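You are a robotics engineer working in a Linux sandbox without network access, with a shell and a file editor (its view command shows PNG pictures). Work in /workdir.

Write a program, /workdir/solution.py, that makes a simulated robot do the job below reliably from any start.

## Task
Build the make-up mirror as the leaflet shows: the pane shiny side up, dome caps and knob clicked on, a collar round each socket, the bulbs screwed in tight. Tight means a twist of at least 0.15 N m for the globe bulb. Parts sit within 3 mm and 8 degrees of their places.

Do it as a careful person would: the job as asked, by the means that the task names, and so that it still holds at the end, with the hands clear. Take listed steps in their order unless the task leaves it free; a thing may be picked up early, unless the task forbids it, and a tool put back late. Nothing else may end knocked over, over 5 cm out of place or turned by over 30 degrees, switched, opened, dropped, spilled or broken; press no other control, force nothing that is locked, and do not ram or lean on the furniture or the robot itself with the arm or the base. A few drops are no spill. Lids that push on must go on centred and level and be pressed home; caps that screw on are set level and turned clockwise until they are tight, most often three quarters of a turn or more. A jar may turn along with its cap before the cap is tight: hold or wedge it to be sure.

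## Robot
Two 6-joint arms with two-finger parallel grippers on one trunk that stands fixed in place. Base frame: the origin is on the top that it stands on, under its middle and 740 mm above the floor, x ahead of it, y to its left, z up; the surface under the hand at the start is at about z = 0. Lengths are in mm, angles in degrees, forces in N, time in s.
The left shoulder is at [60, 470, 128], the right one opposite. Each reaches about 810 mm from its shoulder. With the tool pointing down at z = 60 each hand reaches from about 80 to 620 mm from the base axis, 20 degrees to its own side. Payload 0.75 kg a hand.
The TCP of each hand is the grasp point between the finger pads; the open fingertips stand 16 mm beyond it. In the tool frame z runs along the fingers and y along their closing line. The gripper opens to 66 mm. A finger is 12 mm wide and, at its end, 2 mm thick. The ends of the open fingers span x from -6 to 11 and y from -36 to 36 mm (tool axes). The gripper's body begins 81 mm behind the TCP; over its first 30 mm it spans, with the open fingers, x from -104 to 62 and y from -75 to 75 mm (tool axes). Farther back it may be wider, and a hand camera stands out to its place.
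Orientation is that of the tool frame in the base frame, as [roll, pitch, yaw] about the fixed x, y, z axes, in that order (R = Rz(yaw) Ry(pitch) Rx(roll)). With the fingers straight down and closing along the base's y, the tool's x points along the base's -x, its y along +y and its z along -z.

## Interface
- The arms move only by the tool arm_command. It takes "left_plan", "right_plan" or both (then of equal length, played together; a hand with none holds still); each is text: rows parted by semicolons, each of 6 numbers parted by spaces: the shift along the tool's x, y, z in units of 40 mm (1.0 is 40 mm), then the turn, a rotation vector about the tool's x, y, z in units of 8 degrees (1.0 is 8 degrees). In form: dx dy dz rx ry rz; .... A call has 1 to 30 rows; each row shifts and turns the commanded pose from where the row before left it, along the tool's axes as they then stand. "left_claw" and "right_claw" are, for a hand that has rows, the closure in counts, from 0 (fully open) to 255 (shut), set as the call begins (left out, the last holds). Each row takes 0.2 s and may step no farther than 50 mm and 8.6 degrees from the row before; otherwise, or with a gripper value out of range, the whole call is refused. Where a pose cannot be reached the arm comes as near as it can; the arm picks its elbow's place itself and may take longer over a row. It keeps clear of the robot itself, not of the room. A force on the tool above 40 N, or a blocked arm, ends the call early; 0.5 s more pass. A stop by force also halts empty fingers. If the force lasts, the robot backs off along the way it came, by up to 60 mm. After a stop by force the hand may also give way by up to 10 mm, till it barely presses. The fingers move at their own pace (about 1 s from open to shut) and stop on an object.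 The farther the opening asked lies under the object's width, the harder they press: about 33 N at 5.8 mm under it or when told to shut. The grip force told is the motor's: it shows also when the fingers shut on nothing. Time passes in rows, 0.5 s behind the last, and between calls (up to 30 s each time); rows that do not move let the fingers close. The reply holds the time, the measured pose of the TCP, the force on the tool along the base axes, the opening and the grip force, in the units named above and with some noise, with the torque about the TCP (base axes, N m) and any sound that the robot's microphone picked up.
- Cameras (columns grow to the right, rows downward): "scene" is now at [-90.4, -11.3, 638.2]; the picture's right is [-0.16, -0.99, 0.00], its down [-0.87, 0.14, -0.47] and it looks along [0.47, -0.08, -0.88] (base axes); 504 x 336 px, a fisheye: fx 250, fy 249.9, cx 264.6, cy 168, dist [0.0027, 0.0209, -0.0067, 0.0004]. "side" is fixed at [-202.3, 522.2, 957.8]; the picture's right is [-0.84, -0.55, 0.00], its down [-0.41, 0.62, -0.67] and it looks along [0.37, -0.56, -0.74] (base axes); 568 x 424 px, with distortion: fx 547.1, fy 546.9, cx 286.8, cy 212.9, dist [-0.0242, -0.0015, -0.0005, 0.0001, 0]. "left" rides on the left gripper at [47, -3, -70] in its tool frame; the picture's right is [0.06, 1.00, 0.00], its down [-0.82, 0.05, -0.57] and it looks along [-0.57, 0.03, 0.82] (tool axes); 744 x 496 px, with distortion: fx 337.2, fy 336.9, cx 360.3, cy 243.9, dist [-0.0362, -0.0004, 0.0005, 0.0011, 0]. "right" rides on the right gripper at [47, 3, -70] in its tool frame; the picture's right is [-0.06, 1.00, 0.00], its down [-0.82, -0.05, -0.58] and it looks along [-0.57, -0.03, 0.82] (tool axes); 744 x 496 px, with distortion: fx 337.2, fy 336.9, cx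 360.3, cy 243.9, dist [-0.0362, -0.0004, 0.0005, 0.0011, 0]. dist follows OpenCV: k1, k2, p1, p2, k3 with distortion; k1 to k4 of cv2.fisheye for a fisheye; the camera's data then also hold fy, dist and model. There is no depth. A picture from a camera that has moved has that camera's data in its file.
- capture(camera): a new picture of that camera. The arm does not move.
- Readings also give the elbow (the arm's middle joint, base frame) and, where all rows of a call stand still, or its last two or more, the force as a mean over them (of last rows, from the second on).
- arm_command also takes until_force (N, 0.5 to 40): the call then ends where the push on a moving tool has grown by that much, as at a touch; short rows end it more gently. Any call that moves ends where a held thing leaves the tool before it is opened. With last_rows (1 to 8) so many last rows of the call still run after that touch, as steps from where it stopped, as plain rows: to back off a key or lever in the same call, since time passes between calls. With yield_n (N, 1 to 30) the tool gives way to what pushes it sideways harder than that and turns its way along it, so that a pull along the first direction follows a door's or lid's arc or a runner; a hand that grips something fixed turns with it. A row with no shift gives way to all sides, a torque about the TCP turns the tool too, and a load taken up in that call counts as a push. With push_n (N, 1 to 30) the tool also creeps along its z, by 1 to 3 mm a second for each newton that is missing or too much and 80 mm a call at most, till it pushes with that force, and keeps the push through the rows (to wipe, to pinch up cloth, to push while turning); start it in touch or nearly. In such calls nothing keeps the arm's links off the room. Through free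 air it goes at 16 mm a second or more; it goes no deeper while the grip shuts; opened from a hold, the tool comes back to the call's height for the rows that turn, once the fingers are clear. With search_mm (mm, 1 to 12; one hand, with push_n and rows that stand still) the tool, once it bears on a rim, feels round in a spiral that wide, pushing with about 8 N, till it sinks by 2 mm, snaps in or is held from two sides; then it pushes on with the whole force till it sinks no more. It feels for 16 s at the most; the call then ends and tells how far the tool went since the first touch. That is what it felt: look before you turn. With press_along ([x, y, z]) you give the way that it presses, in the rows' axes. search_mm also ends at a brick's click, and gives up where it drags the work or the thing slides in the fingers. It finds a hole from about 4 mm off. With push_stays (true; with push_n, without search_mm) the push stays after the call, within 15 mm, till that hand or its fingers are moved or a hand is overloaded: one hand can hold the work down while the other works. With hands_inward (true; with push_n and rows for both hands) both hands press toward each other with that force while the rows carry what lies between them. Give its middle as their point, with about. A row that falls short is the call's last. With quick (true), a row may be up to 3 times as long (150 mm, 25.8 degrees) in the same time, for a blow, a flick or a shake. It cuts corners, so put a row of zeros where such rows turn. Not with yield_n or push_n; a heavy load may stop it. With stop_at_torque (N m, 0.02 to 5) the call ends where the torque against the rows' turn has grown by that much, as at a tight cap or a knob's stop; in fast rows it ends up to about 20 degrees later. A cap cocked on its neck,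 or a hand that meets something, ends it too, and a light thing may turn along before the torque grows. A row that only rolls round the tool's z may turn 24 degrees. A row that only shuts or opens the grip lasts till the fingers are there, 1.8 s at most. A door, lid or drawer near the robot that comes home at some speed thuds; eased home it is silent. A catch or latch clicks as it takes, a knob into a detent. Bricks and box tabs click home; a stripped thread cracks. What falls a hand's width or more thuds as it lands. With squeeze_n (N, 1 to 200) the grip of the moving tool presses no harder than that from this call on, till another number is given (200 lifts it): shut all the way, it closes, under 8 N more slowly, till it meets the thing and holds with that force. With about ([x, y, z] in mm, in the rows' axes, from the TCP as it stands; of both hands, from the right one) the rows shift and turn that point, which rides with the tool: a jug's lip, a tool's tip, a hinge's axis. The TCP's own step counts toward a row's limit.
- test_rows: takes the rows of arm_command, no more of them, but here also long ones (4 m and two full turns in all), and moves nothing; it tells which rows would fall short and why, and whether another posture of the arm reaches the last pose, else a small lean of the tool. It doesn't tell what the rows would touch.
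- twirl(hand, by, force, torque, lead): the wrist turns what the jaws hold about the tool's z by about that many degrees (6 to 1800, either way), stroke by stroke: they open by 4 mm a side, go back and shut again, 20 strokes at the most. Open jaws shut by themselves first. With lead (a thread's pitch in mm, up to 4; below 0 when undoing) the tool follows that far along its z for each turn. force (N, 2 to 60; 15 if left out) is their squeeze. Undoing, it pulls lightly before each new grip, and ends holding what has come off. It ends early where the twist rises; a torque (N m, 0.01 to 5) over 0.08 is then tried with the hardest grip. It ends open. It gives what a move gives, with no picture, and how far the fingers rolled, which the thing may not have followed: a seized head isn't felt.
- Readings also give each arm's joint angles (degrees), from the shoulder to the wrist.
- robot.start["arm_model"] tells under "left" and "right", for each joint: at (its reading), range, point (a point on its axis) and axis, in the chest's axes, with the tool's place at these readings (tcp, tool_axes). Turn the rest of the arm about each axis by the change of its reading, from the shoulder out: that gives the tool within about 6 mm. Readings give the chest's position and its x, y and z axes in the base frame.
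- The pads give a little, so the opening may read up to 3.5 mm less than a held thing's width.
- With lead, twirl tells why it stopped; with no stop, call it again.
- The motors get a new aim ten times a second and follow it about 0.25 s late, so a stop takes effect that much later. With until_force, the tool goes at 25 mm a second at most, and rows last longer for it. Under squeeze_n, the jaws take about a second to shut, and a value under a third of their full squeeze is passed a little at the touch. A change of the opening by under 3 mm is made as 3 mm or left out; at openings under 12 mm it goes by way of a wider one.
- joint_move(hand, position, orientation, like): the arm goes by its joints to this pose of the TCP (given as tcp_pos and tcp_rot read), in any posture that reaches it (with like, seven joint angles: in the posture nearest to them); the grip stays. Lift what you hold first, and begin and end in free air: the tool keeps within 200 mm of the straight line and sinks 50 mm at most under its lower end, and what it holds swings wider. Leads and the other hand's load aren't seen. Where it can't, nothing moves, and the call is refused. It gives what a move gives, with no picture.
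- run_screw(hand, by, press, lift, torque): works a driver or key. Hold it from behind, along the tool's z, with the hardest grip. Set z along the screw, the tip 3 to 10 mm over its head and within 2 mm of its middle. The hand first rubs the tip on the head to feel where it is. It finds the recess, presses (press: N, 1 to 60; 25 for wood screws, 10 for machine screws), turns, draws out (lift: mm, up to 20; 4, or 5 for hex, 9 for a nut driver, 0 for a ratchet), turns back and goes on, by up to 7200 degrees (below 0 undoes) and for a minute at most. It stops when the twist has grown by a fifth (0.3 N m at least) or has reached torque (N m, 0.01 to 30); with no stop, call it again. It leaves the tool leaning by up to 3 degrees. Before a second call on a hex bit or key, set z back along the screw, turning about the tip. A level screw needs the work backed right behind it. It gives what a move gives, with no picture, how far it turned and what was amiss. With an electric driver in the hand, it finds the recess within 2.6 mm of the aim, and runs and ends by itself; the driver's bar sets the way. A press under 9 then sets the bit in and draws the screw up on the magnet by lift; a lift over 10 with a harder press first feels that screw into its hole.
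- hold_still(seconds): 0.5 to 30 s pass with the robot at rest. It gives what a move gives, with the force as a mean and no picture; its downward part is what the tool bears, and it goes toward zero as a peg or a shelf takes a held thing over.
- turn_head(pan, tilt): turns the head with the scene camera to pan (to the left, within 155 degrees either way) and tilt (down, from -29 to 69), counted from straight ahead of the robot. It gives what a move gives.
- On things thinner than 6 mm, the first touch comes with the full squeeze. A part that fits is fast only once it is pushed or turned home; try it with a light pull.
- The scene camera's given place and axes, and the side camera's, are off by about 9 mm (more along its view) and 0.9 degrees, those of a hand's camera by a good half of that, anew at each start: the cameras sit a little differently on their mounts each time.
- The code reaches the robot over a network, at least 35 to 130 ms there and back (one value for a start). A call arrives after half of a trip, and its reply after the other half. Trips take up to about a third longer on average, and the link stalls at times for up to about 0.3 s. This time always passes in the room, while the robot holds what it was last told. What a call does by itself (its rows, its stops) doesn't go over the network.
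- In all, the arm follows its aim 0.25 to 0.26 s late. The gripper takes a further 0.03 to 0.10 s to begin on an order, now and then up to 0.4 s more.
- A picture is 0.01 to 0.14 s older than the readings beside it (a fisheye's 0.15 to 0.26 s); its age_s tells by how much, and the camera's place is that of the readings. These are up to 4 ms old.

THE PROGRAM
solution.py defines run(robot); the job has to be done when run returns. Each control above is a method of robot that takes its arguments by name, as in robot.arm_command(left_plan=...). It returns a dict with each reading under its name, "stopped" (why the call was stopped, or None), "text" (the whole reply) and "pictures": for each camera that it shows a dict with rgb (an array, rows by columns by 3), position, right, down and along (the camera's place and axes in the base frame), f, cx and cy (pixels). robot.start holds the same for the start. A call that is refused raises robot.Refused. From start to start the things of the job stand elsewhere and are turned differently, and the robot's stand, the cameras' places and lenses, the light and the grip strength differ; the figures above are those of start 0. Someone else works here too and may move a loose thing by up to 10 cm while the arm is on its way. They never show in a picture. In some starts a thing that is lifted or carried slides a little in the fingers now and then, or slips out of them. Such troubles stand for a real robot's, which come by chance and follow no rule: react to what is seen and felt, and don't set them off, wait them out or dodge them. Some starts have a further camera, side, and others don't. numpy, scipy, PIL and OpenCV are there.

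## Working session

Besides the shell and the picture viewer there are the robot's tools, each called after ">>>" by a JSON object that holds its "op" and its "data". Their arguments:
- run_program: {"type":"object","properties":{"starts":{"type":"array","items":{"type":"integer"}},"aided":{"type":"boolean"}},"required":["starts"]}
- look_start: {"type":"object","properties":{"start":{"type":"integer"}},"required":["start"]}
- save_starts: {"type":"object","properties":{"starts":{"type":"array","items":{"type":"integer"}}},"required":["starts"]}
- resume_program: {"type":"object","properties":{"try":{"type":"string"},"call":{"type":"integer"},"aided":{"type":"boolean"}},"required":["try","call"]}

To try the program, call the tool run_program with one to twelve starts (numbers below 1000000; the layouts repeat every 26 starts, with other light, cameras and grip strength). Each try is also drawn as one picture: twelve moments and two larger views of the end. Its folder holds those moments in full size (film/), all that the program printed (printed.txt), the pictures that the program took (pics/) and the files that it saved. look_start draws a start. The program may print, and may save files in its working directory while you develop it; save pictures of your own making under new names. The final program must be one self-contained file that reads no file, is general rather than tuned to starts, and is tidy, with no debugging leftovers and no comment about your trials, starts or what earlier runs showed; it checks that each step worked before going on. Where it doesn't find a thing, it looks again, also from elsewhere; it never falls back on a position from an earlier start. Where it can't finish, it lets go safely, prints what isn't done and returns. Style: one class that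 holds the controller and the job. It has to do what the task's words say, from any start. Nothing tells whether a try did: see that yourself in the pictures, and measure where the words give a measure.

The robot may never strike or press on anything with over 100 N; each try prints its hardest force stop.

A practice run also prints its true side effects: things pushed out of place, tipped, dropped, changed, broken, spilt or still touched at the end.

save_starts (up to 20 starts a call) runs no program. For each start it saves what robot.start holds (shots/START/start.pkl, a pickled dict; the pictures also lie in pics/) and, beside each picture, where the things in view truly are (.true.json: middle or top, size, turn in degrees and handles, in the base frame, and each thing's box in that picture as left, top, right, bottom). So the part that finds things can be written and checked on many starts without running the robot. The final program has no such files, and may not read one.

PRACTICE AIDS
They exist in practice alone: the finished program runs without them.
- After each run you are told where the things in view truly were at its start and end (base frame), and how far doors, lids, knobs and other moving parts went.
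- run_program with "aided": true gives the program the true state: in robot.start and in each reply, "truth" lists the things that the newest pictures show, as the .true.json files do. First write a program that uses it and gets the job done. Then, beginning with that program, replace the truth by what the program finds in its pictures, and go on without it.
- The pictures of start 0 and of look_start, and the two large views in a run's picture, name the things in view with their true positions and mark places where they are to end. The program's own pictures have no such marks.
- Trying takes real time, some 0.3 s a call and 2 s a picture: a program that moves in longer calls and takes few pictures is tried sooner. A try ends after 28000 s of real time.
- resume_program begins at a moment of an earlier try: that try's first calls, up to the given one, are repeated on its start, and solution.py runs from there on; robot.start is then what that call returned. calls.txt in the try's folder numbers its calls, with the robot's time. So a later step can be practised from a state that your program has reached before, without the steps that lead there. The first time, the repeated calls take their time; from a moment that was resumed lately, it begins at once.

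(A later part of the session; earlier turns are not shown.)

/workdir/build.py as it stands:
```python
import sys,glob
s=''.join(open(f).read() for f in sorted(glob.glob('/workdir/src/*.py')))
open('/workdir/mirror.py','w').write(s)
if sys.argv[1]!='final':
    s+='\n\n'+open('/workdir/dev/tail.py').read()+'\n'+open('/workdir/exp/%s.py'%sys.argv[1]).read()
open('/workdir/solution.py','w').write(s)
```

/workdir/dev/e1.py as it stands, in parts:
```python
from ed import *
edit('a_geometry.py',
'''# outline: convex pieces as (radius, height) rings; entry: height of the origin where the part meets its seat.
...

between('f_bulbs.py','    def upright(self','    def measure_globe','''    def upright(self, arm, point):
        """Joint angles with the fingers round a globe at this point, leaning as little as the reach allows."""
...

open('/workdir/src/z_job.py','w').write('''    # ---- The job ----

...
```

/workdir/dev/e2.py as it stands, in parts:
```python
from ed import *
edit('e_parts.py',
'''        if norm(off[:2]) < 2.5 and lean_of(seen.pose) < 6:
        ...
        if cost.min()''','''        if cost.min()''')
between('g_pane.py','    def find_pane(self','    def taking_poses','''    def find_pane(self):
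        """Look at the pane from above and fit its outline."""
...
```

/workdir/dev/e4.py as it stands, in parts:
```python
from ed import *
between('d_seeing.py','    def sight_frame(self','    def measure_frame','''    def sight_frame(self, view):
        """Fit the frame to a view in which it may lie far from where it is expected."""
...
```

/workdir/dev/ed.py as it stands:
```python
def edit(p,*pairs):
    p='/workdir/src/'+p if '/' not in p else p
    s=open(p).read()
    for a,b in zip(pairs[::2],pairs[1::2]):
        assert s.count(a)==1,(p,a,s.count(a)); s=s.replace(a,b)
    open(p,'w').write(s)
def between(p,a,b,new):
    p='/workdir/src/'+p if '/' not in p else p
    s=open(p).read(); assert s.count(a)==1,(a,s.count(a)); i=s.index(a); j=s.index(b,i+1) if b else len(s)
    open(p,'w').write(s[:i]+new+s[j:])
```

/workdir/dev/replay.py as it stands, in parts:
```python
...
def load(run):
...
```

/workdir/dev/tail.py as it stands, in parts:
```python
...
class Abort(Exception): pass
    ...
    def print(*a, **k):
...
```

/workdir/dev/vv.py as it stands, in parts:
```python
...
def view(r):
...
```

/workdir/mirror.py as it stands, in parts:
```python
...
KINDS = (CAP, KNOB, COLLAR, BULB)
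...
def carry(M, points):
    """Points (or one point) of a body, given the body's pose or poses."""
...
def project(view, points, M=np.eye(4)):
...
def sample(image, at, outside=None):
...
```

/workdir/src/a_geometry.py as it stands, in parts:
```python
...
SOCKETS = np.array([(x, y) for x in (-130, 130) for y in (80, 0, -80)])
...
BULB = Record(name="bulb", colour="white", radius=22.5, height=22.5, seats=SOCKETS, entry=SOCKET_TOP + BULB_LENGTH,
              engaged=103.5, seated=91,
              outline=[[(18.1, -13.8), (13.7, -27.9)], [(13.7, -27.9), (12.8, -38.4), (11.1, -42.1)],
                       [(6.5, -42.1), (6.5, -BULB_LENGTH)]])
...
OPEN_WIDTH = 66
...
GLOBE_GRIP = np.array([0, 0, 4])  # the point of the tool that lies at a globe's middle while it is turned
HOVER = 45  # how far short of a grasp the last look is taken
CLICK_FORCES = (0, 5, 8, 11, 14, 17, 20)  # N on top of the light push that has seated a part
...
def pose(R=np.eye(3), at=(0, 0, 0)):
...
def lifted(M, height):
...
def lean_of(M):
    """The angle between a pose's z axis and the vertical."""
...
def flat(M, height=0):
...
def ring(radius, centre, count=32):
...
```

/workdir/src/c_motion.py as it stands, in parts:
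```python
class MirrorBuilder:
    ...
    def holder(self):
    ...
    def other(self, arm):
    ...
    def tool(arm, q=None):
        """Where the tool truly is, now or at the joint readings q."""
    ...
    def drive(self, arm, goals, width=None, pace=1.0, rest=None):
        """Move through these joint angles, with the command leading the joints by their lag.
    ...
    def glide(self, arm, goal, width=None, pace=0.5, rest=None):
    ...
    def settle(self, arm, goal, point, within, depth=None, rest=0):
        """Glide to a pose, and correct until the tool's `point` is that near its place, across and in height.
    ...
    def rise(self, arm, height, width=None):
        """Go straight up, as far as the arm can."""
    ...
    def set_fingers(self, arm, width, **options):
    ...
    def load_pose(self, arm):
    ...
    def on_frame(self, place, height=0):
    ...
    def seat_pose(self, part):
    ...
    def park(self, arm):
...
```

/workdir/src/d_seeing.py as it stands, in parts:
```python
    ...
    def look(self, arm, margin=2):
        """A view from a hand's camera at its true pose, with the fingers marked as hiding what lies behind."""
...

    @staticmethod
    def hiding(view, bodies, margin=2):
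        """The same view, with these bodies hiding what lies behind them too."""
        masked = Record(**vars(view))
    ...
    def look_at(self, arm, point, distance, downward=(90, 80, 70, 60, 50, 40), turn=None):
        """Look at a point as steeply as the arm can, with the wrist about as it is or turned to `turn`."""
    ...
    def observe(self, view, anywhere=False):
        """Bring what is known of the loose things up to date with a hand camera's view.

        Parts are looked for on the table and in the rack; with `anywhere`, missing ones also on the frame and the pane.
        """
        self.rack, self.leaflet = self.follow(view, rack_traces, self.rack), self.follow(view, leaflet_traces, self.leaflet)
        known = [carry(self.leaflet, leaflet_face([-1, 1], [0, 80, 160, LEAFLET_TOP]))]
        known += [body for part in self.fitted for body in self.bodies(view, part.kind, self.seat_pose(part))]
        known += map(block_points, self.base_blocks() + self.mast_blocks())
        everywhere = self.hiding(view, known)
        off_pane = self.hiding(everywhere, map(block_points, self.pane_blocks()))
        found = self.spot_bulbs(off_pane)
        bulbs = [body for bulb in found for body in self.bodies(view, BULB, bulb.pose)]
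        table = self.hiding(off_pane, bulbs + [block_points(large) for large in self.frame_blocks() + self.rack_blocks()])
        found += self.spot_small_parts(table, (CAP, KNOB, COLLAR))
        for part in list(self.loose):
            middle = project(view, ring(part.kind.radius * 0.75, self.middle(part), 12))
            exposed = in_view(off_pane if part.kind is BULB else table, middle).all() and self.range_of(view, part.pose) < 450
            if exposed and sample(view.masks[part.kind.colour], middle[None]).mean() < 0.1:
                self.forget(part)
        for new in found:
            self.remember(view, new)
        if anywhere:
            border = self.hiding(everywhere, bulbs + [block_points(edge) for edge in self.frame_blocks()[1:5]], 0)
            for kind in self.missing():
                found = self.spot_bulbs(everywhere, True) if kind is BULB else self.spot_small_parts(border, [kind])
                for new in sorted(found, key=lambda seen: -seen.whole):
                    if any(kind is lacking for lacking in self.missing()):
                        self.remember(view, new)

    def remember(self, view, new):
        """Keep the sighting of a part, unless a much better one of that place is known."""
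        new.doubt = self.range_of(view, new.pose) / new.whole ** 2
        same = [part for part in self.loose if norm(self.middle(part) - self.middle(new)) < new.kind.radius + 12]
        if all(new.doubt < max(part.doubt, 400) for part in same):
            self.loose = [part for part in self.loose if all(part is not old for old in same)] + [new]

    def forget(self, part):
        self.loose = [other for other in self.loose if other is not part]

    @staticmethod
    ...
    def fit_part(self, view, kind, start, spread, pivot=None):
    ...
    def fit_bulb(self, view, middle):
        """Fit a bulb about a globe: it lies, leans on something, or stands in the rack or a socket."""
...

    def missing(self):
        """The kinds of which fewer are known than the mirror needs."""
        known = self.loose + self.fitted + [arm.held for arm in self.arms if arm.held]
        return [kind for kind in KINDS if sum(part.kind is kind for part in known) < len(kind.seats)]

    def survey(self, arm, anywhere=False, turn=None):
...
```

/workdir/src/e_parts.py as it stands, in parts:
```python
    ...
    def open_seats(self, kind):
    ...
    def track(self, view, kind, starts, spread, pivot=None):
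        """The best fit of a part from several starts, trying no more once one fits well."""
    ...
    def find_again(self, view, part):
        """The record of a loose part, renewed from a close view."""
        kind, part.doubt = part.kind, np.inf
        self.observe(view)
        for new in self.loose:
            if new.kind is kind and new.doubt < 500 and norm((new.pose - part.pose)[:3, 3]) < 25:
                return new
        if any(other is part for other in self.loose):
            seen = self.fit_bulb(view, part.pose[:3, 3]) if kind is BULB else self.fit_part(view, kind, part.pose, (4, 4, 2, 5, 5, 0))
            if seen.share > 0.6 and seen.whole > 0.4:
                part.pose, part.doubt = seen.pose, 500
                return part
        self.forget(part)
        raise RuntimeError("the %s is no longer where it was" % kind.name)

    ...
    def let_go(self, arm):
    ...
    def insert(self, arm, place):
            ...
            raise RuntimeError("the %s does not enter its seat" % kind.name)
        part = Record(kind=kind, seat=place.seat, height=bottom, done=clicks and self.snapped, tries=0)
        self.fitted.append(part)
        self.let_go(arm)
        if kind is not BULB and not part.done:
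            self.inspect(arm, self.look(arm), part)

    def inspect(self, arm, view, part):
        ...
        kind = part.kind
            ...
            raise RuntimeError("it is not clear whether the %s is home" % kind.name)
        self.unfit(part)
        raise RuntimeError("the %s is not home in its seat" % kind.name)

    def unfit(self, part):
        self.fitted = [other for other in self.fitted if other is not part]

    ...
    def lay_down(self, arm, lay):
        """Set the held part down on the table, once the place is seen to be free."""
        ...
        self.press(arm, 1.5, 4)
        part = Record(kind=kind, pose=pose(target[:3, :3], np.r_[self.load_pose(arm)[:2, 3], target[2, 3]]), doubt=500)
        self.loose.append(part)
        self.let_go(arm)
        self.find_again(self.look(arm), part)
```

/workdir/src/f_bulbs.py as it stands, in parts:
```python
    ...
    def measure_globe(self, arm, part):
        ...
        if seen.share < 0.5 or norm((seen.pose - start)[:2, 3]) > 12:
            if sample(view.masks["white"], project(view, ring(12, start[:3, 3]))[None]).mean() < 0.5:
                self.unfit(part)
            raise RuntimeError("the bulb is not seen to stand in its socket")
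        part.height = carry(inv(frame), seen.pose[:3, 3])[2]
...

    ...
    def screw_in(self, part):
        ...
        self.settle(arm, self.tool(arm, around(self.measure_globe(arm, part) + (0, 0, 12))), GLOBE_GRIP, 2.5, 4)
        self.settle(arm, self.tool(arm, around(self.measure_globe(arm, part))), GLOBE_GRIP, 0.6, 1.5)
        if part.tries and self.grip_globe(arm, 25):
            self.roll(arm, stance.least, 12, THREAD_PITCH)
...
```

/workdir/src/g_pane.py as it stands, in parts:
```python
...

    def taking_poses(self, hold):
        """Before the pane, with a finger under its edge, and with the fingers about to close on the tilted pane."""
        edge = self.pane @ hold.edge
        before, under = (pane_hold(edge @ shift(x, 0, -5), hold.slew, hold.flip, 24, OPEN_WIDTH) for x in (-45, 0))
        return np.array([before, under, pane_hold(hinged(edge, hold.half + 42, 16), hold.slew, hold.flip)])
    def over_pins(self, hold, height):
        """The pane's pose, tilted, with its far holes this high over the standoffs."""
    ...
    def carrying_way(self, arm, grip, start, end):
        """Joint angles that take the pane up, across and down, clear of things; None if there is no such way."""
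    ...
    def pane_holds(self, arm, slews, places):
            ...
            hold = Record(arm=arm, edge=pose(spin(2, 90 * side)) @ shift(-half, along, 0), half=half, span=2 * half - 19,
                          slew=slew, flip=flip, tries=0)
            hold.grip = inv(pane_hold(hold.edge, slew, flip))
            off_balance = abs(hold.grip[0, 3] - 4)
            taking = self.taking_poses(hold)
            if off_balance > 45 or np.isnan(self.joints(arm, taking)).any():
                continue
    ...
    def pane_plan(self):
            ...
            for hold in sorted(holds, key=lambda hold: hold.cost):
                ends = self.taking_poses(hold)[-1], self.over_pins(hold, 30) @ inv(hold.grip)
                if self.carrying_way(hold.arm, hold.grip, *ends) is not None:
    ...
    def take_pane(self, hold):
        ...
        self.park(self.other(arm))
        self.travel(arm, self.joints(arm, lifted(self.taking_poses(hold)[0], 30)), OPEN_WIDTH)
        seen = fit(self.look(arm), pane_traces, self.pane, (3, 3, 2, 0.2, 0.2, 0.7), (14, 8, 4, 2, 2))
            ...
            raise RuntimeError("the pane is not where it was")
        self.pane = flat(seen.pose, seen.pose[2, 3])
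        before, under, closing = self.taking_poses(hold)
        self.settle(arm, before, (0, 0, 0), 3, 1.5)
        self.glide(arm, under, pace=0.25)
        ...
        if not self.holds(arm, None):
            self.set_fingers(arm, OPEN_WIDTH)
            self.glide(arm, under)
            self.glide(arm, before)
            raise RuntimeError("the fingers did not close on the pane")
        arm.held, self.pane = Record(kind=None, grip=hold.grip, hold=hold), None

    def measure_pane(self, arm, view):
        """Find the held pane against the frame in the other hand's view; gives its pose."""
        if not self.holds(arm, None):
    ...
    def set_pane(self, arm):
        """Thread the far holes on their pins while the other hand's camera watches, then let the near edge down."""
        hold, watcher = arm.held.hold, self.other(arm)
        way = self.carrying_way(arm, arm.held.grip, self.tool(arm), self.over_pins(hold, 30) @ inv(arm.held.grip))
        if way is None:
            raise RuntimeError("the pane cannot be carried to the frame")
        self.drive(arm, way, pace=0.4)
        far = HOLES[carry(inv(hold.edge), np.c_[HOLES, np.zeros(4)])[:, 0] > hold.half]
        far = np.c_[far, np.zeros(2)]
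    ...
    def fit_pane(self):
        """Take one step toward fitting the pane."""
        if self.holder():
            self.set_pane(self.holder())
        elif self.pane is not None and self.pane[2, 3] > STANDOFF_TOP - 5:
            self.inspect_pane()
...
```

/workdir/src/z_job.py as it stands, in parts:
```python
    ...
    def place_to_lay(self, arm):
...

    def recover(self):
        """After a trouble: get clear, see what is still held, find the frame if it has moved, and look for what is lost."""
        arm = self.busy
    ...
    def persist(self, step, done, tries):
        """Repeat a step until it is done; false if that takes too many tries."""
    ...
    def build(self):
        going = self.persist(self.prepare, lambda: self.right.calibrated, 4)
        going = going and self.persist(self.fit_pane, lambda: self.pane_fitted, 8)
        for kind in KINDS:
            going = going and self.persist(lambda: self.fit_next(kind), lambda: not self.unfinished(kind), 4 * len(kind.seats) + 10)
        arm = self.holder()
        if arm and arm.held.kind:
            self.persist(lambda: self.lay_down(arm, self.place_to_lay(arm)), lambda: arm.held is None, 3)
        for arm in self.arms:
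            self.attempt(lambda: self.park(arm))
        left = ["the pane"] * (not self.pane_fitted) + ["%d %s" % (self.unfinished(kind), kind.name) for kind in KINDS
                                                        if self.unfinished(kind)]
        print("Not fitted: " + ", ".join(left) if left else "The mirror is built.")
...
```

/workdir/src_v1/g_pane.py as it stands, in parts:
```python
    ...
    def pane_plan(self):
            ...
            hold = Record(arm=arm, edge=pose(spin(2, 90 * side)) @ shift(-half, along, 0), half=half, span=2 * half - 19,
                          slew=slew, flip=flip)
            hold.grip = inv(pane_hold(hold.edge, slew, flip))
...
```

View /workdir/tmp/a.png

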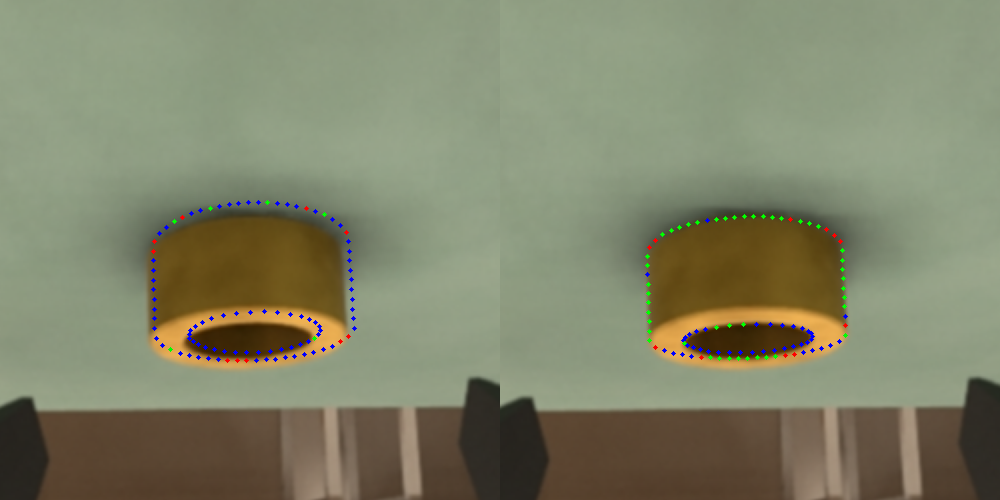

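```bash
cd /workdir/dev; python - <<'E'
from ed import *
edit('e_parts.py','''            seen = self.fit_bulb(view, part.pose[:3, 3]) if kind is BULB else self.fit_part(view, kind, part.pose, (4, 4, 2, 5, 5, 0))
''','''            starts = [pose(at=step * view.pose[:3, 1]) @ part.pose for step in (0, 3, -3)]
            seen = self.fit_bulb(view, part.pose[:3, 3]) if kind is BULB else self.track(view, kind, starts, (4, 4, 2, 5, 5, 0))
''','''        self.let_go(arm)
        self.find_again(self.look(arm), part)
''','''        self.let_go(arm)
        self.observe(self.look(arm))
''','''        part = Record(kind=kind, pose=pose(target[:3, :3], np.r_[self.load_pose(arm)[:2, 3], target[2, 3]]), doubt=500)
        self.loose.append(part)
''','''        laid = pose(target[:3, :3], np.r_[self.load_pose(arm)[:2, 3], target[2, 3]])
        self.loose.append(Record(kind=kind, pose=laid, doubt=1000))
''','''        part = Record(kind=kind, seat=place.seat, height=bottom, done=clicks and self.snapped, tries=0)
        self.fitted.append(part)
        self.let_go(arm)
''','''        part = self.note_fitted(kind, place.seat, bottom)
        part.done = clicks and self.snapped
        self.let_go(arm)
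''','''    def unfit(self, part):
''','''    def note_fitted(self, kind, seat, height):
        self.fitted.append(Record(kind=kind, seat=seat, height=height, done=False, tries=0))
        return self.fitted[-1]

    def unfit(self, part):
''')
edit('f_bulbs.py','''            if sample(view.masks["white"], project(view, ring(12, start[:3, 3]))[None]).mean() < 0.5:
                self.unfit(part)
''','''            self.unfit(part)
''','''GLOBE_GRIP, 0.6, 1.5)
''','''GLOBE_GRIP, 0.6, 1.5, BEARING_DOWN)
''')
edit('a_geometry.py','''HOVER = 45''','''BEARING_DOWN = (0, 0.4, 0, 0, 0, 0)  # a lead of the shoulder that keeps a resting hand from creeping upward
HOVER = 45''')
edit('d_seeing.py','''        """Keep the sighting of a part, unless a much better one of that place is known."""
''','''        """Keep the sighting of a part, unless a much better one of that place is known.

        A bulb that stands in a socket may be partly screwed in, so it does not count as loose.
        """
        for seat in self.open_seats(BULB) if new.kind is BULB and lean_of(new.pose) < 15 else []:
            if norm(self.on_frame(SOCKETS[seat], BULB.seated + 4) - new.pose[:3, 3]) < 15:
                self.note_fitted(BULB, seat, new.pose[2, 3])
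                return
''')
edit('g_pane.py','''    def measure_pane(self, arm, view):
''','''    def carry_pane(self, arm, goal):
        way = self.carrying_way(arm, arm.held.grip, self.tool(arm), goal)
        if way is None:
            raise RuntimeError("there is no free way to carry the pane")
        self.drive(arm, way, pace=0.4)

    def return_pane(self, arm):
        """Lay the held pane back on its rest."""
        hold = arm.held.hold
        slid = hold.grip @ inv(arm.held.grip)
        before, under, closing = self.taking_poses(hold, self.rest)
        self.park(self.other(arm))
        self.carry_pane(arm, lifted(closing @ slid, 15))
        self.settle(arm, closing @ slid, (0, 0, 0), 3, 2)
        arm.held, self.pane = None, self.rest
        self.leave_pane(arm, before, under)

    def leave_pane(self, arm, before, under):
        self.set_fingers(arm, OPEN_WIDTH)
        self.glide(arm, under, pace=0.2)
        self.glide(arm, before)
        self.rise(arm, 40)

    def measure_pane(self, arm, view):
''','''            self.set_fingers(arm, OPEN_WIDTH)
            self.glide(arm, under)
            self.glide(arm, before)
            raise''','''            self.leave_pane(arm, before, under)
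            raise''','''        way = self.carrying_way(arm, arm.held.grip, self.tool(arm), self.over_pins(hold, 30) @ inv(arm.held.grip))
        if way is None:
            raise RuntimeError("the pane cannot be carried to the frame")
        self.drive(arm, way, pace=0.4)
''','''        self.carry_pane(arm, self.over_pins(hold, 30) @ inv(arm.held.grip))
''','''    def taking_poses(self, hold):
''','''    @staticmethod
    def taking_poses(hold, pane):
''','''        edge = self.pane @ hold.edge
''','''        edge = pane @ hold.edge
''','taking = self.taking_poses(hold)\n','taking = self.taking_poses(hold, self.pane)\n',
'ends = self.taking_poses(hold)[-1]','ends = self.taking_poses(hold, self.pane)[-1]',
'lifted(self.taking_poses(hold)[0], 30)','lifted(self.taking_poses(hold, self.pane)[0], 30)',
'''        self.pane = flat(seen.pose, seen.pose[2, 3])
        before, under, closing = self.taking_poses(hold)
''','''        self.pane = self.rest = flat(seen.pose, seen.pose[2, 3])
        before, under, closing = self.taking_poses(hold, self.pane)
''','slew=slew, flip=flip, tries=0)','slew=slew, flip=flip)',
'Record(kind=None, grip=hold.grip, hold=hold), None','Record(kind=None, grip=hold.grip, hold=hold, tries=0), None',
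'''        if self.holder():
            self.set_pane(self.holder())
''','''        arm = self.holder()
        if arm and arm.held.tries < 3:
            arm.held.tries += 1
            self.set_pane(arm)
        elif arm:
            self.return_pane(arm)
''')
edit('z_job.py','''        arm = self.holder()
        if arm and arm.held.kind:
            self.persist(lambda: self.lay_down(arm, self.place_to_lay(arm)), lambda: arm.held is None, 3)
''','''        self.persist(self.put_away, lambda: self.holder() is None, 3)
''','''    def recover(self):
''','''    def put_away(self):
        arm = self.holder()
        if arm.held.kind is None:
            self.return_pane(arm)
        else:
            self.lay_down(arm, self.place_to_lay(arm))

    def recover(self):
''','lambda: self.pane_fitted, 8)','lambda: self.pane_fitted, 14)')
E
cd ..
ls shots | head -40 | tr '\n' ' '; python - <<'E'
import json,glob
for s in range(26):
    fs=glob.glob('/workdir/shots/%d/**/*scene*.true.json'%s,recursive=True)
    if not fs: print(s,'none'); continue
    d=json.load(open(fs[0])); t=d if isinstance(d,list) else d.get('things',d)
    p=[x for x in t if 'pane' in str(x.get('name',''))]
    print(s,{k:v for k,v in p[0].items() if k not in('box',)} if p else None)
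E
```

```text
0 1 10 11 12 13 14 15 16 17 18 19 2 20 21 22 23 24 25 3 4 5 6 7 8 9 0 {'name': 'mirror pane', 'centre': [456.0, 193.0, 33.0], 'size': [170.0, 180.0, 5.0], 'yaw': -88.0, 'tilt': 0, 'foot_top_z': [30.0, 35.0]}
1 {'name': 'mirror pane', 'centre': [434.0, 449.0, 33.0], 'size': [170.0, 180.0, 5.0], 'yaw': -85.0, 'tilt': 0, 'foot_top_z': [30.0, 35.0]}
2 {'name': 'mirror pane', 'centre': [423.0, 287.0, 33.0], 'size': [170.0, 180.0, 5.0], 'yaw': -87.0, 'tilt': 0, 'foot_top_z': [30.0, 35.0]}
3 {'name': 'mirror pane', 'centre': [388.0, 436.0, 33.0], 'size': [170.0, 180.0, 5.0], 'yaw': -90.0, 'tilt': 0, 'foot_top_z': [30.0, 35.0]}
4 {'name': 'mirror pane', 'centre': [317.0, 493.0, 33.0], 'size': [170.0, 180.0, 5.0], 'yaw': -101.0, 'tilt': 0, 'foot_top_z': [30.0, 35.0]}
5 {'name': 'mirror pane', 'centre': [467.0, 386.0, 33.0], 'size': [170.0, 180.0, 5.0], 'yaw': -80.0, 'tilt': 0, 'foot_top_z': [30.0, 35.0]}
6 {'name': 'mirror pane', 'centre': [415.0, 349.0, 33.0], 'size': [170.0, 180.0, 5.0], 'yaw': -74.0, 'tilt': 0, 'foot_top_z': [30.0, 35.0]}
7 {'name': 'mirror pane', 'centre': [471.0, 371.0, 33.0], 'size': [170.0, 180.0, 5.0], 'yaw': -87.0, 'tilt': 0, 'foot_top_z': [30.0, 35.0]}
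8 {'name': 'mirror pane', 'centre': [394.0, 491.0, 33.0], 'size': [170.0, 180.0, 5.0], 'yaw': -70.0, 'tilt': 0, 'foot_top_z': [30.0, 35.0]}
9 {'name': 'mirror pane', 'centre': [369.0, 302.0, 33.0], 'size': [170.0, 180.0, 5.0], 'yaw': -79.0, 'tilt': 0, 'foot_top_z': [30.0, 35.0]}
10 {'name': 'mirror pane', 'centre': [467.0, 465.0, 33.0], 'size': [170.0, 180.0, 5.0], 'yaw': -88.0, 'tilt': 0, 'foot_top_z': [30.0, 35.0]}
11 {'name': 'mirror pane', 'centre': [436.0, 373.0, 33.0], 'size': [170.0, 180.0, 5.0], 'yaw': -99.0, 'tilt': 0, 'foot_top_z': [30.0, 35.0]}
12 {'name': 'mirror pane', 'centre': [462.0, 492.0, 33.0], 'size': [170.0, 180.0, 5.0], 'yaw': -93.0, 'tilt': 0, 'foot_top_z': [30.0, 35.0]}
13 {'name': 'mirror pane', 'centre': [336.0, 396.0, 33.0], 'size': [170.0, 180.0, 5.0], 'yaw': -90.0, 'tilt': 0, 'foot_top_z': [30.0, 35.0]}
14 {'name': 'mirror pane', 'centre': [507.0, 475.0, 33.0], 'size': [170.0, 180.0, 5.0], 'yaw': -82.0, 'tilt': 0, 'foot_top_z': [30.0, 35.0]}
15 {'name': 'mirror pane', 'centre': [431.0, 407.0, 33.0], 'size': [170.0, 180.0, 5.0], 'yaw': -67.0, 'tilt': 0, 'foot_top_z': [30.0, 35.0]}
16 {'name': 'mirror pane', 'centre': [441.0, 489.0, 33.0], 'size': [170.0, 180.0, 5.0], 'yaw': -85.0, 'tilt': 0, 'foot_top_z': [30.0, 35.0]}
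17 {'name': 'mirror pane', 'centre': [383.0, 312.0, 33.0], 'size': [170.0, 180.0, 5.0], 'yaw': -91.0, 'tilt': 0, 'foot_top_z': [30.0, 35.0]}
18 {'name': 'mirror pane', 'centre': [426.0, 322.0, 33.0], 'size': [170.0, 180.0, 5.0], 'yaw': -98.0, 'tilt': 0, 'foot_top_z': [30.0, 35.0]}
19 {'name': 'mirror pane', 'centre': [384.0, 397.0, 33.0], 'size': [170.0, 180.0, 5.0], 'yaw': -85.0, 'tilt': 0, 'foot_top_z': [30.0, 35.0]}
20 {'name': 'mirror pane', 'centre': [436.0, 493.0, 33.0], 'size': [170.0, 180.0, 5.0], 'yaw': -96.0, 'tilt': 0, 'foot_top_z': [30.0, 35.0]}
21 {'name': 'mirror pane', 'centre': [317.0, 460.0, 33.0], 'size': [170.0, 180.0, 5.0], 'yaw': -80.0, 'tilt': 0, 'foot_top_z': [30.0, 35.0]}
22 {'name': 'mirror pane', 'centre': [398.0, 498.0, 33.0], 'size': [170.0, 180.0, 5.0], 'yaw': -98.0, 'tilt': 0, 'foot_top_z': [30.0, 35.0]}
23 {'name': 'mirror pane', 'centre': [466.0, 378.0, 33.0], 'size': [170.0, 180.0, 5.0], 'yaw': -96.0, 'tilt': 0, 'foot_top_z': [30.0, 35.0]}
24 {'name': 'mirror pane', 'centre': [462.0, 487.0, 33.0], 'size': [170.0, 180.0, 5.0], 'yaw': -82.0, 'tilt': 0, 'foot_top_z': [30.0, 35.0]}
25 {'name': 'mirror pane', 'centre': [365.0, 346.0, 33.0], 'size': [170.0, 180.0, 5.0], 'yaw': -93.0, 'tilt': 0, 'foot_top_z': [30.0, 35.0]}
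```

```bash
cd /workdir/dev; python - <<'E'
from ed import *
edit('f_bulbs.py','''            self.unfit(part)
            raise RuntimeError("the bulb is not seen to stand in its socket")
        part.height = carry(inv(frame), seen.pose[:3, 3])[2]
        return seen.pose[:3, 3]
''','''            self.look_for_bulb(arm, part)
            raise RuntimeError("the bulb is not seen to stand in its socket")
        part.height = carry(inv(frame), seen.pose[:3, 3])[2]
        return seen.pose[:3, 3]

    def look_for_bulb(self, arm, part):
        """See from farther off whether a bulb stands in its socket or has fallen; in doubt the socket counts as taken."""
        globe = self.seat_pose(part)[:3, 3]
        self.rise(arm, 40)
        view = self.look_at(arm, globe, 300)
        self.unfit(part)
        self.observe(view, True)
        if self.lacks(BULB) and sample(view.masks["white"], project(view, ring(12, globe))[None]).mean() > 0.5:
            self.fitted.append(part)
''')
edit('d_seeing.py','''    def missing(self):
        """The kinds of which fewer are known than the mirror needs."""
        known = self.loose + self.fitted + [arm.held for arm in self.arms if arm.held]
        return [kind for kind in KINDS if sum(part.kind is kind for part in known) < len(kind.seats)]
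''','''    def lacks(self, kind):
        """Whether fewer parts of a kind are known than the mirror needs."""
        known = self.loose + self.fitted + [arm.held for arm in self.arms if arm.held]
        return sum(part.kind is kind for part in known) < len(kind.seats)

    def missing(self):
        return [kind for kind in KINDS if self.lacks(kind)]
''','if any(kind is lacking for lacking in self.missing()):','if self.lacks(kind):')
E
cd ..; python build.py full; python -c "import solution"
```

```text
(no output)
```

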